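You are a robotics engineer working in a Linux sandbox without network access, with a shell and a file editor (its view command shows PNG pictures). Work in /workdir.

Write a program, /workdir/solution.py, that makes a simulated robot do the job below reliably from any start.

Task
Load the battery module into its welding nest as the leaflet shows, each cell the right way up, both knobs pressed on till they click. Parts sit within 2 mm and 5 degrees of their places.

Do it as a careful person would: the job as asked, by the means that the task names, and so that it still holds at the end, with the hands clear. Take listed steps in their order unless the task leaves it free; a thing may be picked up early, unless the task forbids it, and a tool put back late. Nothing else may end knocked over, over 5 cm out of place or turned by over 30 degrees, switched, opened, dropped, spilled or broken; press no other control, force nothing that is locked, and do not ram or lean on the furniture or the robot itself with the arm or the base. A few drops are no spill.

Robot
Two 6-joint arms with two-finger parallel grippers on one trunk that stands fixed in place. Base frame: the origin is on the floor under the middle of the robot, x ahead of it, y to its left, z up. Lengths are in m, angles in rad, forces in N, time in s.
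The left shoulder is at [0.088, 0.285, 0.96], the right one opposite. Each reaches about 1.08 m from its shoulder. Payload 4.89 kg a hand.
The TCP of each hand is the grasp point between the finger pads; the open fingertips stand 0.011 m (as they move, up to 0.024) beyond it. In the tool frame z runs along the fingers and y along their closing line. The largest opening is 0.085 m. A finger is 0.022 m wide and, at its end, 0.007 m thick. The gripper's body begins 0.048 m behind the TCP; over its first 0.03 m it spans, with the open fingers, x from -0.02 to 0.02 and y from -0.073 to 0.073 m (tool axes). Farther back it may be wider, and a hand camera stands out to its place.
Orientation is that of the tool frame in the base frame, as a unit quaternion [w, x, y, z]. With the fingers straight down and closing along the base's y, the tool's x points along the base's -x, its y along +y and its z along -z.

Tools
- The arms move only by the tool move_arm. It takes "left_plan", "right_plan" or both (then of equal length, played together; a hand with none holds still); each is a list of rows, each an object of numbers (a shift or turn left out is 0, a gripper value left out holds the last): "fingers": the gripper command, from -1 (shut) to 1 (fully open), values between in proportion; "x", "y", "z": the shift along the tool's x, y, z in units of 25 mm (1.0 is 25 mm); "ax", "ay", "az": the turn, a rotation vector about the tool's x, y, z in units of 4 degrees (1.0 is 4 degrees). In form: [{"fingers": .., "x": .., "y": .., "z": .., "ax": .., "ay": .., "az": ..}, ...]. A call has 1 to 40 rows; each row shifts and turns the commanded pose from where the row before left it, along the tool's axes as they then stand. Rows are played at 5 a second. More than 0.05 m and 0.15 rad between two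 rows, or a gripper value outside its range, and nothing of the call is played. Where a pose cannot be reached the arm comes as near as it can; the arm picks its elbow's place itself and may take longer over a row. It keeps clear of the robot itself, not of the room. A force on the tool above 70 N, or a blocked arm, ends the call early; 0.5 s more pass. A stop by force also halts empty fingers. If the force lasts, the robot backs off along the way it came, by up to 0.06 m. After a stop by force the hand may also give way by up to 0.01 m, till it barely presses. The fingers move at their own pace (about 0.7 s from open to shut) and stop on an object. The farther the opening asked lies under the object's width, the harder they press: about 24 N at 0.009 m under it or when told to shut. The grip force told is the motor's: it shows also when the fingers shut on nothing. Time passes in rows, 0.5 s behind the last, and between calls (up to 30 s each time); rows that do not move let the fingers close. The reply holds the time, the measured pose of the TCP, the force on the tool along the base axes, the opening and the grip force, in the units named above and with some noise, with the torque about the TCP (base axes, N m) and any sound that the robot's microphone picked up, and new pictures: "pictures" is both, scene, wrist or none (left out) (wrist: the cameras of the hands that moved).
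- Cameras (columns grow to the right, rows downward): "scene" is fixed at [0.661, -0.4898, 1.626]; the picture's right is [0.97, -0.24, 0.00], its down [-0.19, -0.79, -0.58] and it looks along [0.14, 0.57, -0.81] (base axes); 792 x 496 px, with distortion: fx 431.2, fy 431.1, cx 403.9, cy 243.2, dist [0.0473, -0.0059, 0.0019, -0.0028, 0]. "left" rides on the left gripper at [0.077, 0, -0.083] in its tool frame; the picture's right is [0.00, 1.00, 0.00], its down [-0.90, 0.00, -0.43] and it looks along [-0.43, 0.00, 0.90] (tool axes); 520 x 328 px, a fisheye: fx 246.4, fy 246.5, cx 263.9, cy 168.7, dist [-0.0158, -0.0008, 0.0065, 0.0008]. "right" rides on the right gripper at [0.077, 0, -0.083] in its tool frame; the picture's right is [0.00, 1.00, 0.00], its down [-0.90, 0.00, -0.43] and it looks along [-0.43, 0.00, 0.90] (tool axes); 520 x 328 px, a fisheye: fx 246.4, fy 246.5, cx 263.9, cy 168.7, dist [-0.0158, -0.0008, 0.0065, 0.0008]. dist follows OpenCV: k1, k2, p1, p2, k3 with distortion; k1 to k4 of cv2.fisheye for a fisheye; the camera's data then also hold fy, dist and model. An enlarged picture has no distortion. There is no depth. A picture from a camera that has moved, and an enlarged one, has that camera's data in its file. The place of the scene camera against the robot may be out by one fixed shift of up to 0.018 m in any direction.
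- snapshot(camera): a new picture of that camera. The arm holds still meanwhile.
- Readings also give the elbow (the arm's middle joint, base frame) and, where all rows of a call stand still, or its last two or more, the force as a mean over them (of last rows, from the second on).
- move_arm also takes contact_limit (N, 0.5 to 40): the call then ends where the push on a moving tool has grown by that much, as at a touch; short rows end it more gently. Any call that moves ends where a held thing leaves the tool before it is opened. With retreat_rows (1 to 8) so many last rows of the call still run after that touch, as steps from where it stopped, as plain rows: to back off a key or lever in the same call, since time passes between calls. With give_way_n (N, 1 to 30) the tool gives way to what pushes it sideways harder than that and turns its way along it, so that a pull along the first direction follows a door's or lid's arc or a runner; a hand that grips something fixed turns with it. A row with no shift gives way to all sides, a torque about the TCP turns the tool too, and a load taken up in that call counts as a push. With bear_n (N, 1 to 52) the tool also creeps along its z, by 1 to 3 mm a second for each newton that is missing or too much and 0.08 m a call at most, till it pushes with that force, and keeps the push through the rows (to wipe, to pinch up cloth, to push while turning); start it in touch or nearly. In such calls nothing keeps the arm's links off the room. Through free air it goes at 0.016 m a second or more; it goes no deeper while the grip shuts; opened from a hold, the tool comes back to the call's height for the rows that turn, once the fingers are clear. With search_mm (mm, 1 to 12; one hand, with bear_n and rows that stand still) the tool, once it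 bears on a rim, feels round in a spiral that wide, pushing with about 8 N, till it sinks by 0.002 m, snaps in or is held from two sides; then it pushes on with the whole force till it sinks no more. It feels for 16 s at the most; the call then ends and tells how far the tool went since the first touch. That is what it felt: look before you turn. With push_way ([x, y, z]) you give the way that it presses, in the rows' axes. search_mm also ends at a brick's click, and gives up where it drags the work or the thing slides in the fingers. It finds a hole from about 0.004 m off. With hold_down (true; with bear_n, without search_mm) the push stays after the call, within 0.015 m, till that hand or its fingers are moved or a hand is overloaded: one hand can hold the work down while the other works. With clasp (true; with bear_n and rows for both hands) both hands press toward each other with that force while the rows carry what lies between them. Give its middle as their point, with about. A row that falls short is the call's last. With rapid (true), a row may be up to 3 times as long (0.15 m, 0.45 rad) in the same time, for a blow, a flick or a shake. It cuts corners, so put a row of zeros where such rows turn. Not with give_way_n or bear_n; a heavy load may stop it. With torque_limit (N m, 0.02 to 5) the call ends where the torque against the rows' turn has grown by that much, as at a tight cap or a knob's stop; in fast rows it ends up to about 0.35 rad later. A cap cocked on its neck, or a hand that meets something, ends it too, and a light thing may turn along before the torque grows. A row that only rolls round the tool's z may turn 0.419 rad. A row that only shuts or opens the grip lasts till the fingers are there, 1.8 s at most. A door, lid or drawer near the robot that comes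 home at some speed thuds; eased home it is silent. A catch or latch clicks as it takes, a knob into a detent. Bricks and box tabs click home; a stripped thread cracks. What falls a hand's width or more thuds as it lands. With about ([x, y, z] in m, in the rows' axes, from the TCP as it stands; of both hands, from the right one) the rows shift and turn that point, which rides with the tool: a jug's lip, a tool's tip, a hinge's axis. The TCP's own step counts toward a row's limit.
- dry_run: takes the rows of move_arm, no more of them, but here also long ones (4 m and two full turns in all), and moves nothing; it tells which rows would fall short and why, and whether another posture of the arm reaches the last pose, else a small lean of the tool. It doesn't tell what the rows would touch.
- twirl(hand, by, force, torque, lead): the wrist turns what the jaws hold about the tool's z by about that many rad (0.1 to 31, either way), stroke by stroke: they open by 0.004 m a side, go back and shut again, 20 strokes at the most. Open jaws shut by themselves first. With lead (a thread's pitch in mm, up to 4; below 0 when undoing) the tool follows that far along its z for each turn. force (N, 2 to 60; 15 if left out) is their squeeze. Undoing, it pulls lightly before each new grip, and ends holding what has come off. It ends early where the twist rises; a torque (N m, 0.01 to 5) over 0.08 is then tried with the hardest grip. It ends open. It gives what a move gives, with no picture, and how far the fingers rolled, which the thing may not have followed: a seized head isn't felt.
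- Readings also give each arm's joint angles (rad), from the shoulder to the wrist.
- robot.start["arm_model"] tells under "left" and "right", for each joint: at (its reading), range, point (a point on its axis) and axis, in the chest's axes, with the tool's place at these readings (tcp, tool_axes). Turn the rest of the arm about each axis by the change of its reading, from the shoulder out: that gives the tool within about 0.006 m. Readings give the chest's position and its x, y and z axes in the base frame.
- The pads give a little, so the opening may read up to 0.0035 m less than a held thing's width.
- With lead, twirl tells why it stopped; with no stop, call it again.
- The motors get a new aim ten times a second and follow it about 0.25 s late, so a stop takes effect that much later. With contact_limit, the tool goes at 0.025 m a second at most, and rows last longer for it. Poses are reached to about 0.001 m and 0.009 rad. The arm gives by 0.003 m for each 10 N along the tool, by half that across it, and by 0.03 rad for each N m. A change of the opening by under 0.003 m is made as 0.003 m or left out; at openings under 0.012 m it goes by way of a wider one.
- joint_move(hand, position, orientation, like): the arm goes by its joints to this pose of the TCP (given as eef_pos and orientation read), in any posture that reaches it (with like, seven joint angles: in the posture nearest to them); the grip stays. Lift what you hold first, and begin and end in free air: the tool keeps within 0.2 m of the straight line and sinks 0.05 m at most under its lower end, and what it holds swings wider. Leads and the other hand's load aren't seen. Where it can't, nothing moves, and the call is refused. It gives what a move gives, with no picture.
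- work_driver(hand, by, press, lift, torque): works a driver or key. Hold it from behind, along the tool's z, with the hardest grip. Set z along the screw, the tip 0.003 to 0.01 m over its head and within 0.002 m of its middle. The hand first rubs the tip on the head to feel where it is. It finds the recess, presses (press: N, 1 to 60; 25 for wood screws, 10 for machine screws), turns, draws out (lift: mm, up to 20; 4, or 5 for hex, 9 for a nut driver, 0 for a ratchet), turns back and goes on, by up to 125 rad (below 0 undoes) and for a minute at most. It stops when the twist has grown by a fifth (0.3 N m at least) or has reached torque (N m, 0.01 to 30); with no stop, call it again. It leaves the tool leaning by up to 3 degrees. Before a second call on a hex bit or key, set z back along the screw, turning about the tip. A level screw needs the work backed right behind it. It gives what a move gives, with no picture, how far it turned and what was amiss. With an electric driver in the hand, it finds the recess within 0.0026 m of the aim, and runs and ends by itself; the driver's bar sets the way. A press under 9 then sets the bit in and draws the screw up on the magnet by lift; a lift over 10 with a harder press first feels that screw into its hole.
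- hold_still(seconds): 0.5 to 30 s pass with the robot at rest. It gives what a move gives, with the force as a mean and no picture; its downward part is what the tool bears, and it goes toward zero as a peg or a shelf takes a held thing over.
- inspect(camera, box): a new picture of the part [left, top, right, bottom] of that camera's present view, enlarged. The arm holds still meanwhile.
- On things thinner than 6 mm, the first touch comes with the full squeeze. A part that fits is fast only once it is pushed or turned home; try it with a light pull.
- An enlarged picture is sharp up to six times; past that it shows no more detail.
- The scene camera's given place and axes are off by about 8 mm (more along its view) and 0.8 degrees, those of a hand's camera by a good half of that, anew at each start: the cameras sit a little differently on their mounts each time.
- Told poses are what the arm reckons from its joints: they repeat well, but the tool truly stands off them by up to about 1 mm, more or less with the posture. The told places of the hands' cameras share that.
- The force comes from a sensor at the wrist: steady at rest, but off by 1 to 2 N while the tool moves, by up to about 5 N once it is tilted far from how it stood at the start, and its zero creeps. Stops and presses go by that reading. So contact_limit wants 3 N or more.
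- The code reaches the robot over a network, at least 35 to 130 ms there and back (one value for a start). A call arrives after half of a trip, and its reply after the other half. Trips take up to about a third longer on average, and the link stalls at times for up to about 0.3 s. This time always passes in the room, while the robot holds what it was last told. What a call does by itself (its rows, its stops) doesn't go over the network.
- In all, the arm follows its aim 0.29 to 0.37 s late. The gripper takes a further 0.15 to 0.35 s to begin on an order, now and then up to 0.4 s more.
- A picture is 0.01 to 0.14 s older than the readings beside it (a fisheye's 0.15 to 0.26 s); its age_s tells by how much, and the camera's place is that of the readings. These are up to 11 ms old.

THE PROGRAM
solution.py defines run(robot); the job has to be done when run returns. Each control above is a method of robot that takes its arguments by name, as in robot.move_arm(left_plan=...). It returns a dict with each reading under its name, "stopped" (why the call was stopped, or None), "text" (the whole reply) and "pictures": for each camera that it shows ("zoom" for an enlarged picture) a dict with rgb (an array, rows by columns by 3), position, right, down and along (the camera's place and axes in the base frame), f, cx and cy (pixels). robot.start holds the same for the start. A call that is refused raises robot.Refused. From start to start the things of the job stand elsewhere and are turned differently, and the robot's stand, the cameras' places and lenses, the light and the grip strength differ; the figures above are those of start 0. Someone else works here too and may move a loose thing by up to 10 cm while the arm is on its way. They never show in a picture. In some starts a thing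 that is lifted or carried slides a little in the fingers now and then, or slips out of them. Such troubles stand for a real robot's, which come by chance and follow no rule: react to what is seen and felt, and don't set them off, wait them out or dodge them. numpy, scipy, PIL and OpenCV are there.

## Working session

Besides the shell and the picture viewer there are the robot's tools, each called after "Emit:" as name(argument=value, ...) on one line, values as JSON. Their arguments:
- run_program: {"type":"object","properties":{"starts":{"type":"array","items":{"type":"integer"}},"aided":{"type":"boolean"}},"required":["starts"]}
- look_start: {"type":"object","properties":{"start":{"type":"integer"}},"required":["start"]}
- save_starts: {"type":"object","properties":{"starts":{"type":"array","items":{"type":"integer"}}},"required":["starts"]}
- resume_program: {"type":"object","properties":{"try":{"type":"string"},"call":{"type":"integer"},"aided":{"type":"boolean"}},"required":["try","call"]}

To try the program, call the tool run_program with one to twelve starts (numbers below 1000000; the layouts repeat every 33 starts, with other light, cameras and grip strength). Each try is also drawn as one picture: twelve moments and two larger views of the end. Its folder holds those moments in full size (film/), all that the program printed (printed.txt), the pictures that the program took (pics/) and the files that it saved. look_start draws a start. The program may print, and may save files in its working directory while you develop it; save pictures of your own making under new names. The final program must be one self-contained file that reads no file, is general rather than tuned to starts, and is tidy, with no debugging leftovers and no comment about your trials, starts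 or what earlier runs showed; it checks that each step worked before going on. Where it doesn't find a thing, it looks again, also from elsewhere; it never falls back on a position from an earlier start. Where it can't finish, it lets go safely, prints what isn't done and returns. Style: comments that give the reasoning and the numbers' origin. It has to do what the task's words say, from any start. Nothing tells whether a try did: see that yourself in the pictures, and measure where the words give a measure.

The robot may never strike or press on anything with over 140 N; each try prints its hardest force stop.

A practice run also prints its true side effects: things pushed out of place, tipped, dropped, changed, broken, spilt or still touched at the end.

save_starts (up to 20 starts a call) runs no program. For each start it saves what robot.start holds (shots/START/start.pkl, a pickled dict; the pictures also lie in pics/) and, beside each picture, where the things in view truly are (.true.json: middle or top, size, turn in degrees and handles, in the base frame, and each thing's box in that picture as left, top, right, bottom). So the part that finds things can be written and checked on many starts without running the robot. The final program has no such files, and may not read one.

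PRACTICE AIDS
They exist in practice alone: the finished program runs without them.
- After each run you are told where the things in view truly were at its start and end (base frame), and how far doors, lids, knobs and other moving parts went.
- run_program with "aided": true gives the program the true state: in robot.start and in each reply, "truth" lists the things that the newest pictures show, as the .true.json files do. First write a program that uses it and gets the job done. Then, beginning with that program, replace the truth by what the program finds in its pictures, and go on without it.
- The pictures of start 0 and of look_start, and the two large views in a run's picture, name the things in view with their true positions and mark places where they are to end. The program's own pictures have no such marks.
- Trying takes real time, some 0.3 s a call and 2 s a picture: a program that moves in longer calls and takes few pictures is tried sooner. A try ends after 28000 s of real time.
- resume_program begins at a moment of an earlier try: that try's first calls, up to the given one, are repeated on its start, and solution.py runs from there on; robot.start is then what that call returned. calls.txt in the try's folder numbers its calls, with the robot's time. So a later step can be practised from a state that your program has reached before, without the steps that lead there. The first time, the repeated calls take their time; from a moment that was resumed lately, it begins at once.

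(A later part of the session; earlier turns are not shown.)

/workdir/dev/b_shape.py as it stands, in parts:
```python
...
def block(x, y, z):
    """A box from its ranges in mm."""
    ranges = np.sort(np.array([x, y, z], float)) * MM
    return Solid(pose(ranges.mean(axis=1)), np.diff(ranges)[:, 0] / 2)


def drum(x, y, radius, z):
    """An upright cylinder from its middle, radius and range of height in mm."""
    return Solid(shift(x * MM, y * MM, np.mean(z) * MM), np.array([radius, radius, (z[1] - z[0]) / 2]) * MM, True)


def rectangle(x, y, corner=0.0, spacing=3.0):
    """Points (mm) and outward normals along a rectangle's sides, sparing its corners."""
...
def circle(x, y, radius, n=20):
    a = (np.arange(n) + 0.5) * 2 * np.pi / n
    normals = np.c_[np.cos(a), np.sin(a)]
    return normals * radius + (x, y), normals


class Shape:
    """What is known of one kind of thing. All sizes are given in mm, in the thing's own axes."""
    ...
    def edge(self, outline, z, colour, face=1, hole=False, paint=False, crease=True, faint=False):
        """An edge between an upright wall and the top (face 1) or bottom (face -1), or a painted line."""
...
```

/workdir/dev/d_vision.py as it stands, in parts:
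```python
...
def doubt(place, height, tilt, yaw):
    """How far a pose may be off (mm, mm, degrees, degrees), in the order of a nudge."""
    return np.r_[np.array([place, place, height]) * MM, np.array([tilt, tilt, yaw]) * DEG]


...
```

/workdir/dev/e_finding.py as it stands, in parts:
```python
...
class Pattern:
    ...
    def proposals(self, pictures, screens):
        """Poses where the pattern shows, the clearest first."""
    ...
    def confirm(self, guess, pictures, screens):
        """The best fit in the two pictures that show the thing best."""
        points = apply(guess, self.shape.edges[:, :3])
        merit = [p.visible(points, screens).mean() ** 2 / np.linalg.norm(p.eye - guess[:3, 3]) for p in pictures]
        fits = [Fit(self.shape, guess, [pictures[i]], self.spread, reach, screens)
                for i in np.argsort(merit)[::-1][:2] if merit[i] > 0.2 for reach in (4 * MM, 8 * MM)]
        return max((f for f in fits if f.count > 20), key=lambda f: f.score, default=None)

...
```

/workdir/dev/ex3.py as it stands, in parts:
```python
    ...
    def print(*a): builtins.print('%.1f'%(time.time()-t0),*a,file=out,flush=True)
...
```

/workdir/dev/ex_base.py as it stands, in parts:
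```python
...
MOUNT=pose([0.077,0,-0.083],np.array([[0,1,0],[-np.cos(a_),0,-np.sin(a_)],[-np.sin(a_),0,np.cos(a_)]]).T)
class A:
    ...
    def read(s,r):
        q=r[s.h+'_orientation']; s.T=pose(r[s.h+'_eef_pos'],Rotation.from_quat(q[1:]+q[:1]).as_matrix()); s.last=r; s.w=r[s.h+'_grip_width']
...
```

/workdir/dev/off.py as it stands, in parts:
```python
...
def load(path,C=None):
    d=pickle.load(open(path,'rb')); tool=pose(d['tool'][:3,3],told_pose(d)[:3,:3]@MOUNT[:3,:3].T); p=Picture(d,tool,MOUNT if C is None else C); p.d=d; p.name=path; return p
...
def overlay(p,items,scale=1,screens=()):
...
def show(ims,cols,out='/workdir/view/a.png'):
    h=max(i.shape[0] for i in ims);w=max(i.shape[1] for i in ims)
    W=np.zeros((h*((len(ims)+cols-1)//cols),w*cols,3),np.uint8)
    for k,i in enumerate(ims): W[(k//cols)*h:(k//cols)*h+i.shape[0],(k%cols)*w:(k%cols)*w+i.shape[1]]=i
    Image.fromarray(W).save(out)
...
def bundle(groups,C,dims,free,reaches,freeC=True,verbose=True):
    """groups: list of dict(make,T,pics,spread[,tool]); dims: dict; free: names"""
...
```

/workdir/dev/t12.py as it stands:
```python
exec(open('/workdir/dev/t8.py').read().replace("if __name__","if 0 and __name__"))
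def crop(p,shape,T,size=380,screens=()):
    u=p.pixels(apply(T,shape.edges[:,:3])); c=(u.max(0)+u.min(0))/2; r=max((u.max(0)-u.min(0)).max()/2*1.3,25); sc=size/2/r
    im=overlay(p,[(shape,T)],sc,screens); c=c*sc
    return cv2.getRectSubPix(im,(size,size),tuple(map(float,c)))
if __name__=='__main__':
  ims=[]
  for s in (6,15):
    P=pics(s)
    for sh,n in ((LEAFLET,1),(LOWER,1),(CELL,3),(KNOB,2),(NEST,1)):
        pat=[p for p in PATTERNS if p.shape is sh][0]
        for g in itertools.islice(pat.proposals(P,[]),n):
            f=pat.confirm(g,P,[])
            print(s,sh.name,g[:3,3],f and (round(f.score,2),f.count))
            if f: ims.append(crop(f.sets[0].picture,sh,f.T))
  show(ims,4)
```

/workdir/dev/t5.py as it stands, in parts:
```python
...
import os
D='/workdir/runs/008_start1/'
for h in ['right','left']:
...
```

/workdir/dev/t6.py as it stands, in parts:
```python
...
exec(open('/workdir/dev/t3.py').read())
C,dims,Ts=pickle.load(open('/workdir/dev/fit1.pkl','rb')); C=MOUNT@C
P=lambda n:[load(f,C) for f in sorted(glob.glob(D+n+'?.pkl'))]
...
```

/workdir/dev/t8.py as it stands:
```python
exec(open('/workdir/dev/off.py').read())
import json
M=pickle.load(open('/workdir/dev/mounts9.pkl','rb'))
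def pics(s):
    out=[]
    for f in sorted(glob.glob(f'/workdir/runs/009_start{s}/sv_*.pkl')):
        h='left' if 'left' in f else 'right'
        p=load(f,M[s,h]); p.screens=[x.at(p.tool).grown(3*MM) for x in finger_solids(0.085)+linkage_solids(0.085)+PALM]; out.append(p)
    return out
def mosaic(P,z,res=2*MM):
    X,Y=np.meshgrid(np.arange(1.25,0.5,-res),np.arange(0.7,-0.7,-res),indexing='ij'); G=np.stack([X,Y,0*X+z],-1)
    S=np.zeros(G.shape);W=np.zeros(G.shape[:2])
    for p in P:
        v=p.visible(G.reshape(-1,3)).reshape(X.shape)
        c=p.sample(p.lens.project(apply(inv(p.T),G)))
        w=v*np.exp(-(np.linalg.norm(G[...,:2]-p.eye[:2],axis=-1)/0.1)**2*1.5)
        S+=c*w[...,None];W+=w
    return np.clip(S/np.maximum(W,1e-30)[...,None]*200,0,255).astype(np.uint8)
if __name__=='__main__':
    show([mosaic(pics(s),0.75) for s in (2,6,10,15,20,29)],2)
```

View /workdir/view/a.png

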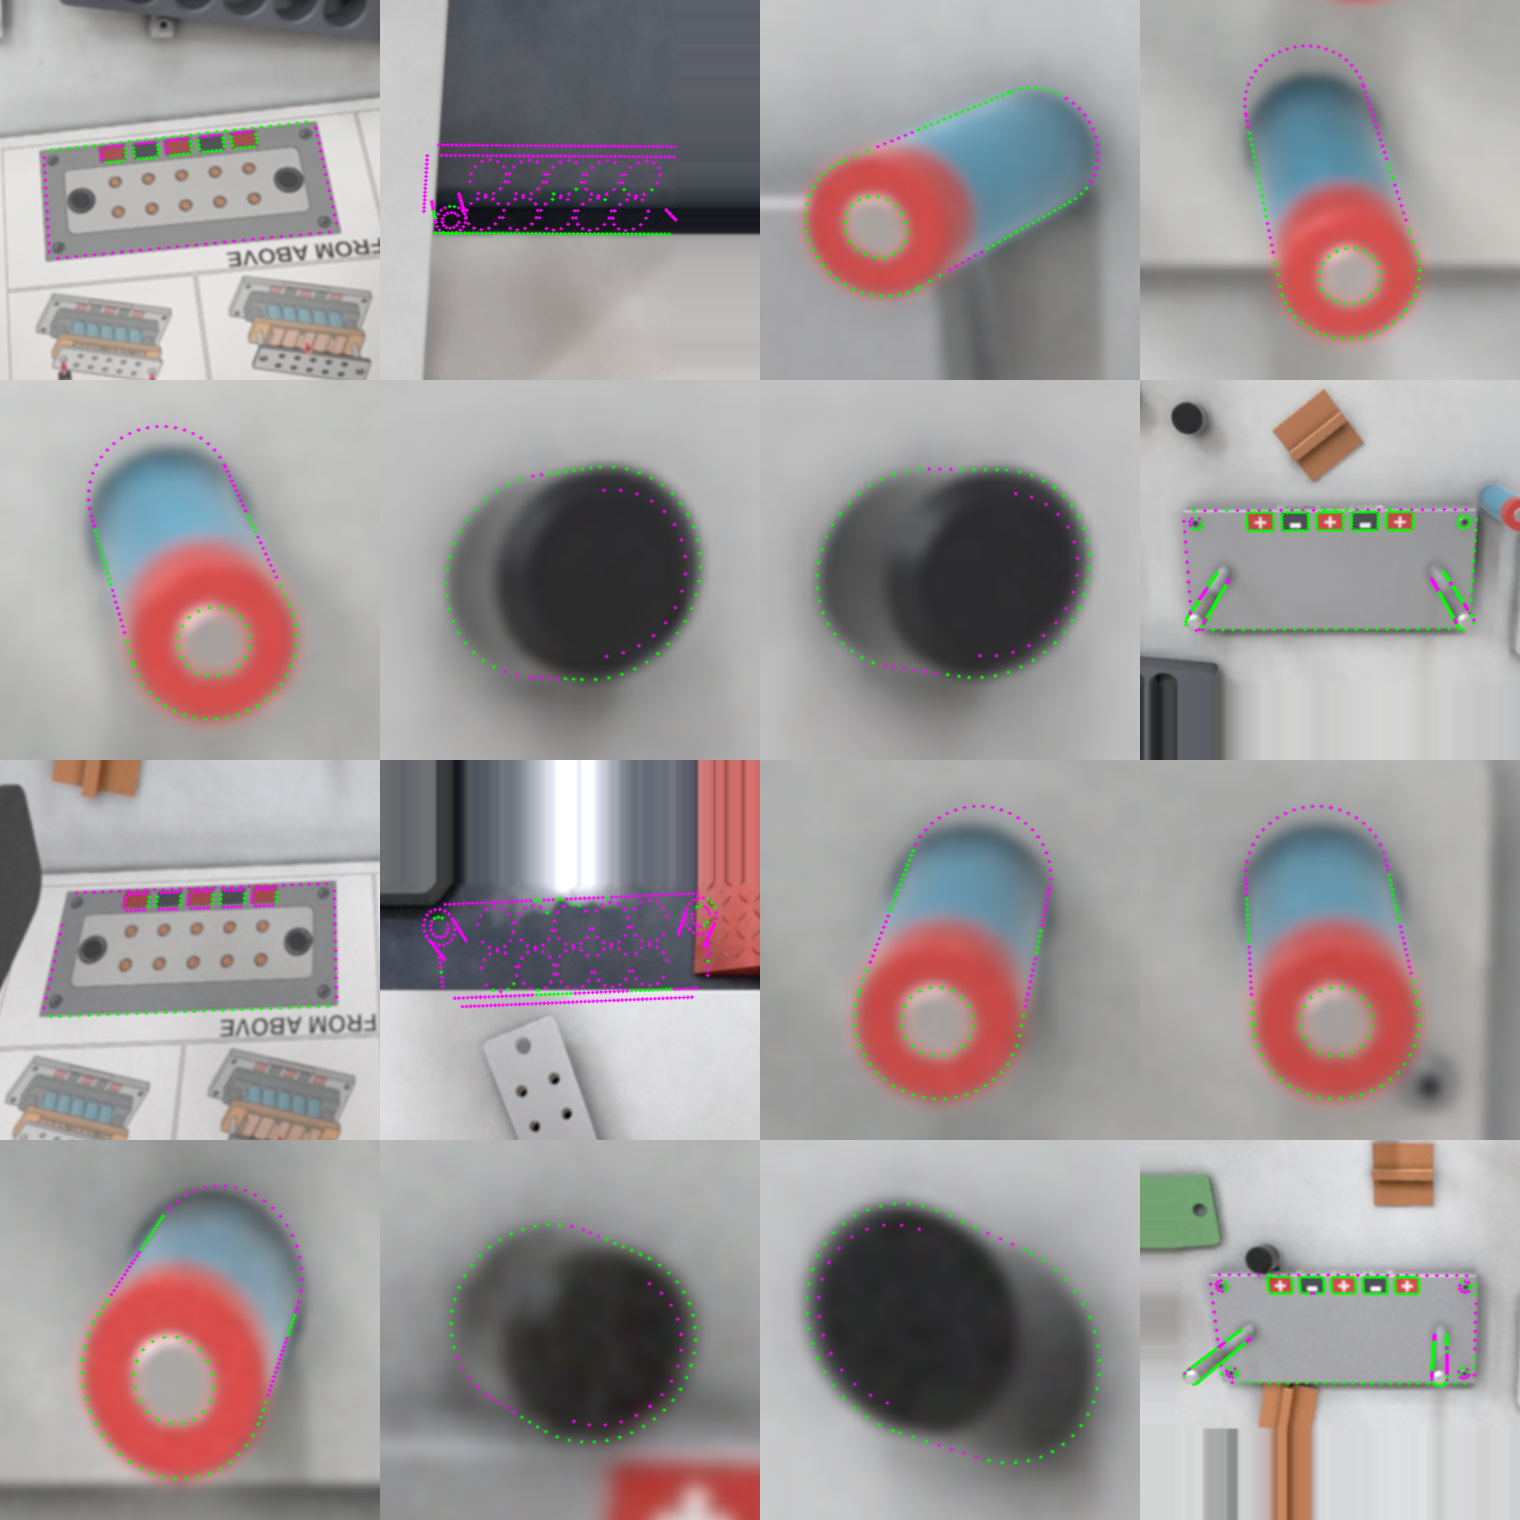

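```bash
cd /workdir; cat > dev/t13.py <<'EOF'
exec(open('/workdir/dev/t12.py').read().replace("if __name__=='__main__':\n  ims","if 0:\n  ims"))
def leaf(d):
    s=Shape('leaflet')
    s.edge(rectangle((99-d['w'],99+d['w']),(13,13+d['h']),2,5),0,DARK,paint=True)
    for x in COLUMNS: s.edge(rectangle((99+d['k']*x/26-d['mw'],99+d['k']*x/26+d['mw']),(d['m0'],d['m1']),1,50)+() if 0 else tuple(a*b+c for a,b,c in zip(rectangle((-7,7),(-5,5),1,2.5),(np.array([d['mw']/7,(d['m1']-d['m0'])/10]),1),(np.array([99+d['k']*x/26,(d['m1']+d['m0'])/2]),0))),0,PLAIN,paint=True)
    return s
def nest(d):
    s=Shape('nest'); s.solids=[block((-109,109),(-47,47),(-15,0))]
    p,n=rectangle((-109,109),(-47.5,47.5),4,8); p=p*[d['L']/109,1]; p[:,1]=np.interp(p[:,1],[-47.5,47.5],[-d['W0'],d['W1']]); s.edge((p,n),0,PLAIN)
    for x in COLUMNS:
        p,n=rectangle((-10,10),(-7,7),1,2.2); s.edge((p*[d['mw']/10,d['mh']/7]+[x,-d['my']],n),0,PLAIN,paint=True)
    for x in POSTS:
        s.solids.append(drum(x,0,5,(0,106))); s.rod(x,0,5,(12,103),PLAIN); s.edge(circle(x,0,5,16),d['ph'],PLAIN,crease=False)
        for y in (-1,1): s.edge(circle(np.sign(x)*d['sx'],y*d['sy'],d['sr'],10),0.3,PLAIN,paint=True)
    return s
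for s in (2,6,10,15,20,29):
    P=pics(s); pat=PATTERNS[1]
    F=[f for f in (pat.confirm(g,P,[]) for g in itertools.islice(pat.proposals(P,[]),5)) if f and abs(f.T[0,3]-1)<.1]
    f=max(F,key=lambda f:f.score); p=f.sets[0].picture
    d=dict(w=77.5,h=68,k=18.5,mw=7,m0=15,m1=25); g=[dict(make=leaf,T=f.T,pics=[p],spread=doubt(9,9,4,4))]
    bundle(g,p.mount,d,['h','k','mw','m0','m1'],[3,2,1.5,1,1],freeC=False)
D='/workdir/runs/008_start1/'; C=MOUNT@pickle.load(open('/workdir/dev/fit1.pkl','rb'))[0]; T=pickle.load(open('/workdir/dev/fit1.pkl','rb'))[2][2]
P=[load(f,C) for f in sorted(glob.glob(D+'nest?.pkl'))]
d=dict(L=109,W0=47.5,W1=47.5,mw=10,mh=7,my=39,ph=104.5,sx=100,sy=38,sr=4.6); g=[dict(make=nest,T=T,pics=P,spread=doubt(5,1,.1,2))]
bundle(g,C,d,list(d),[2,1.5,1,1,.7,.7],freeC=False)
show([overlay(p,[(nest(d),g[0]['T'])]) for p in P],3)
EOF
export OPENBLAS_NUM_THREADS=1; python3 dev/t13.py | grep -v '^C'
```

```text
leaflet [995.31   2.43 749.45] yaw -93.40 tilt 61.05 0.96/0.04
{'h': (68.26, 1.14), 'k': (18.3, 0.19), 'mw': (7.25, 0.28), 'm0': (13.14, 0.38), 'm1': (27.79, 0.47)}
leaflet [1010.83 -257.09  749.27] yaw -83.23 tilt 60.85 0.96/0.04
{'h': (68.4, 1.28), 'k': (18.25, 0.2), 'mw': (7.36, 0.28), 'm0': (13.17, 0.44), 'm1': (24.78, 0.49)}
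leaflet [1022.16  -40.35  748.88] yaw -97.80 tilt 61.60 0.95/0.04
{'h': (68.55, 1.16), 'k': (18.29, 0.2), 'mw': (7.27, 0.28), 'm0': (13.11, 0.37), 'm1': (24.69, 0.43)}
leaflet [983.31 118.64 742.17] yaw -87.59 tilt 59.95 0.61/0.05
{'h': (69.12, 1.3), 'k': (18.52, 0.39), 'mw': (7.36, 0.36), 'm0': (17.2, 1.1), 'm1': (24.76, 0.52)}
leaflet [1030.22 -258.9   749.82] yaw -94.19 tilt 60.72 0.96/0.06
{'h': (68.36, 1.27), 'k': (18.26, 0.21), 'mw': (7.36, 0.3), 'm0': (13.17, 0.45), 'm1': (24.78, 0.5)}
leaflet [1037.43 -130.33  745.2 ] yaw -89.91 tilt 60.67 0.91/0.05
{'h': (68.0, 2.0), 'k': (18.3, 0.23), 'mw': (7.35, 0.3), 'm0': (13.11, 0.36), 'm1': (24.86, 0.48)}
nest [835.03 -40.11 754.51] yaw -90.07 tilt 0.07 0.85/0.21 0.81/0.10 0.90/0.07 0.90/0.11 0.72/0.18 0.59/0.26 0.78/0.13 0.47/0.41 0.86/0.08
{'L': (108.85, 0.19), 'W0': (46.04, 0.12), 'W1': (47.49, 0.15), 'mw': (9.98, 0.06), 'mh': (7.11, 0.05), 'my': (38.93, 0.09), 'ph': (104.57, 0.61), 'sx': (100.14, 0.13), 'sy': (38.0, 0.14), 'sr': (4.67, 0.09)}
```

View /workdir/view/a.png

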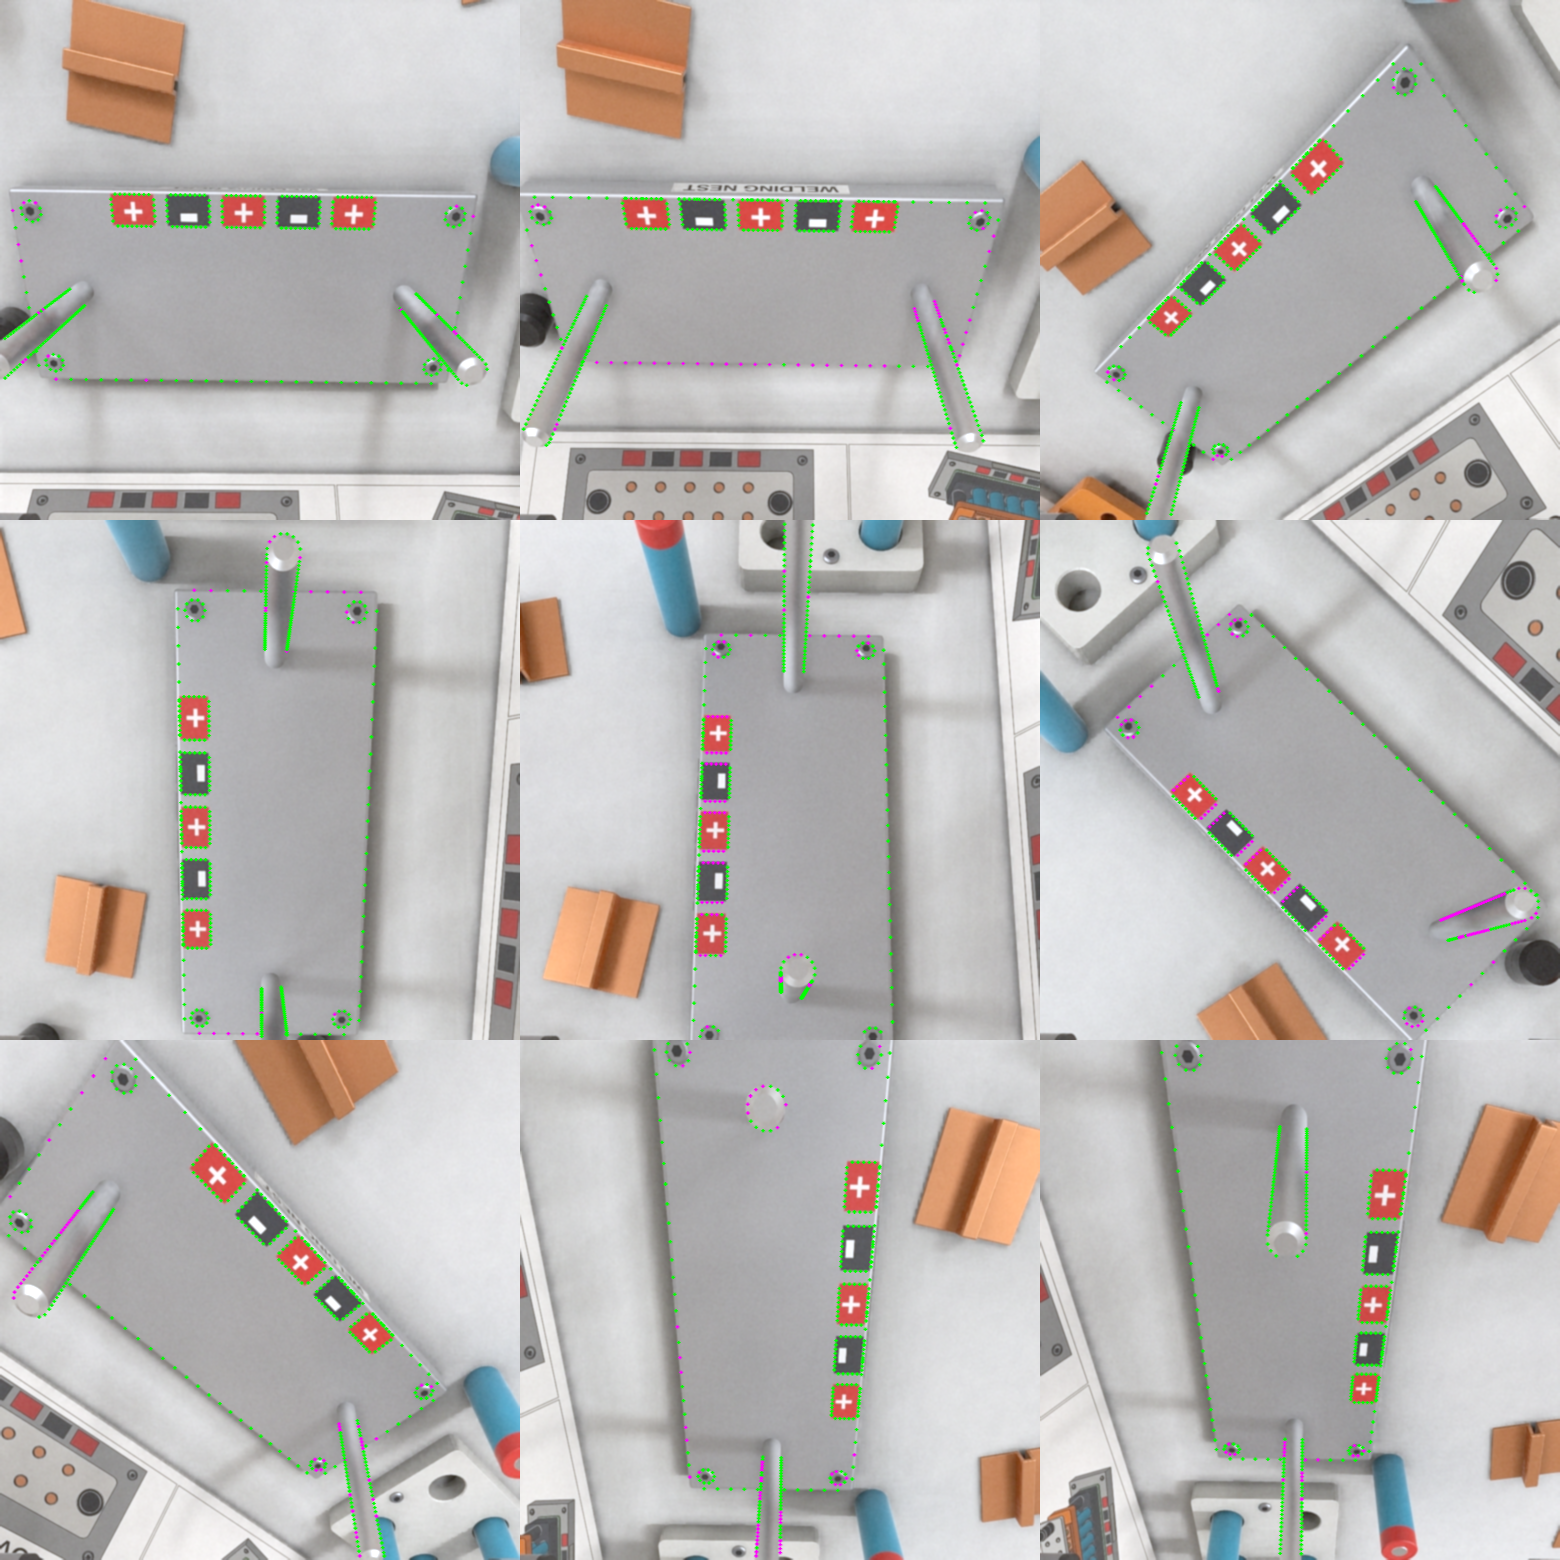

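```bash
cd /workdir; cat > dev/t14.py <<'EOF'
exec(open('/workdir/dev/t13.py').read().split("def leaf")[0])
def leaf(d):
    s=Shape('leaflet'); k=d['k']
    def put(o,c,**kw): s.edge((o[0]*k+[d['x'],d['y']],o[1]),0,c,paint=True)
    put(rectangle((-110,110),(0,97),2,7),DARK)
    for x in COLUMNS: put(rectangle((x-10.3,x+10.3),(0.2,16.5),1.5,3.5),PLAIN)
    s.edge((np.c_[np.linspace(-200,200,60),np.zeros(60)],np.tile([0,-1.],(60,1))),0,LIGHT,paint=True)
    s.edge((np.c_[np.full(20,210),np.linspace(5,100,20)],np.tile([1,0.],(20,1))),0,PLAIN,paint=True)
    return s
ims=[]
for s in (2,6,10,15,20,29):
    P=pics(s); pat=PATTERNS[1]
    F=[f for f in (pat.confirm(g,P,[]) for g in itertools.islice(pat.proposals(P,[]),5)) if f and abs(f.T[0,3]-1)<.1]
    f=max(F,key=lambda f:f.score); p=f.sets[0].picture
    Q=[q for q in P if 'right' in q.name and q.name[-5] in '13']
    d=dict(k=0.7045,x=99,y=13); g=[dict(make=leaf,T=f.T,pics=Q,spread=doubt(15,15,4,4))]
    bundle(g,p.mount,d,[],[6,4,3,2],freeC=False,verbose=False)
    bundle(g,p.mount,d,['x','y','k'],[5,4,3,2,1.5,1,1],freeC=False); print(d['k'])
    ims+=[overlay(q,[(leaf(d),g[0]['T'])],0.75) for q in Q]
show(ims,4)
EOF
export OPENBLAS_NUM_THREADS=1; python3 dev/t14.py | grep -v '^C'
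```

```text
leaflet [1003.37    3.87  740.88] yaw -93.23 tilt 61.14 0.00/1.86 0.97/0.05
{'x': (99.39, 1.68), 'y': (11.07, 0.38), 'k': (0.72, 0.01)}
0.7229431680792163
leaflet [1015.14 -254.21  745.21] yaw -83.27 tilt 60.78 0.97/0.06 1.00/0.05
{'x': (100.67, 0.45), 'y': (10.8, 0.33), 'k': (0.72, 0.0)}
0.716204039554958
leaflet [1028.18  -39.2   744.01] yaw -97.35 tilt 61.00 0.37/1.11 0.97/0.05
{'x': (100.14, 0.46), 'y': (10.92, 0.32), 'k': (0.72, 0.0)}
0.7182110092246392
leaflet [985.55 117.55 741.88] yaw -87.25 tilt 59.83 0.35/0.07
{'x': (99.22, 1.98), 'y': (10.74, 0.75), 'k': (0.71, 0.02)}
0.7077613416590601
leaflet [1035.92 -256.59  743.41] yaw -94.14 tilt 60.70 0.96/0.05 0.89/0.06
{'x': (99.97, 0.61), 'y': (10.86, 0.34), 'k': (0.72, 0.0)}
0.7204773759694933
leaflet [1037.42 -128.97  748.63] yaw -88.24 tilt 61.94 0.60/0.27 0.93/0.07
{'x': (100.51, 0.48), 'y': (10.73, 0.33), 'k': (0.72, 0.0)}
0.7154262674122809
```

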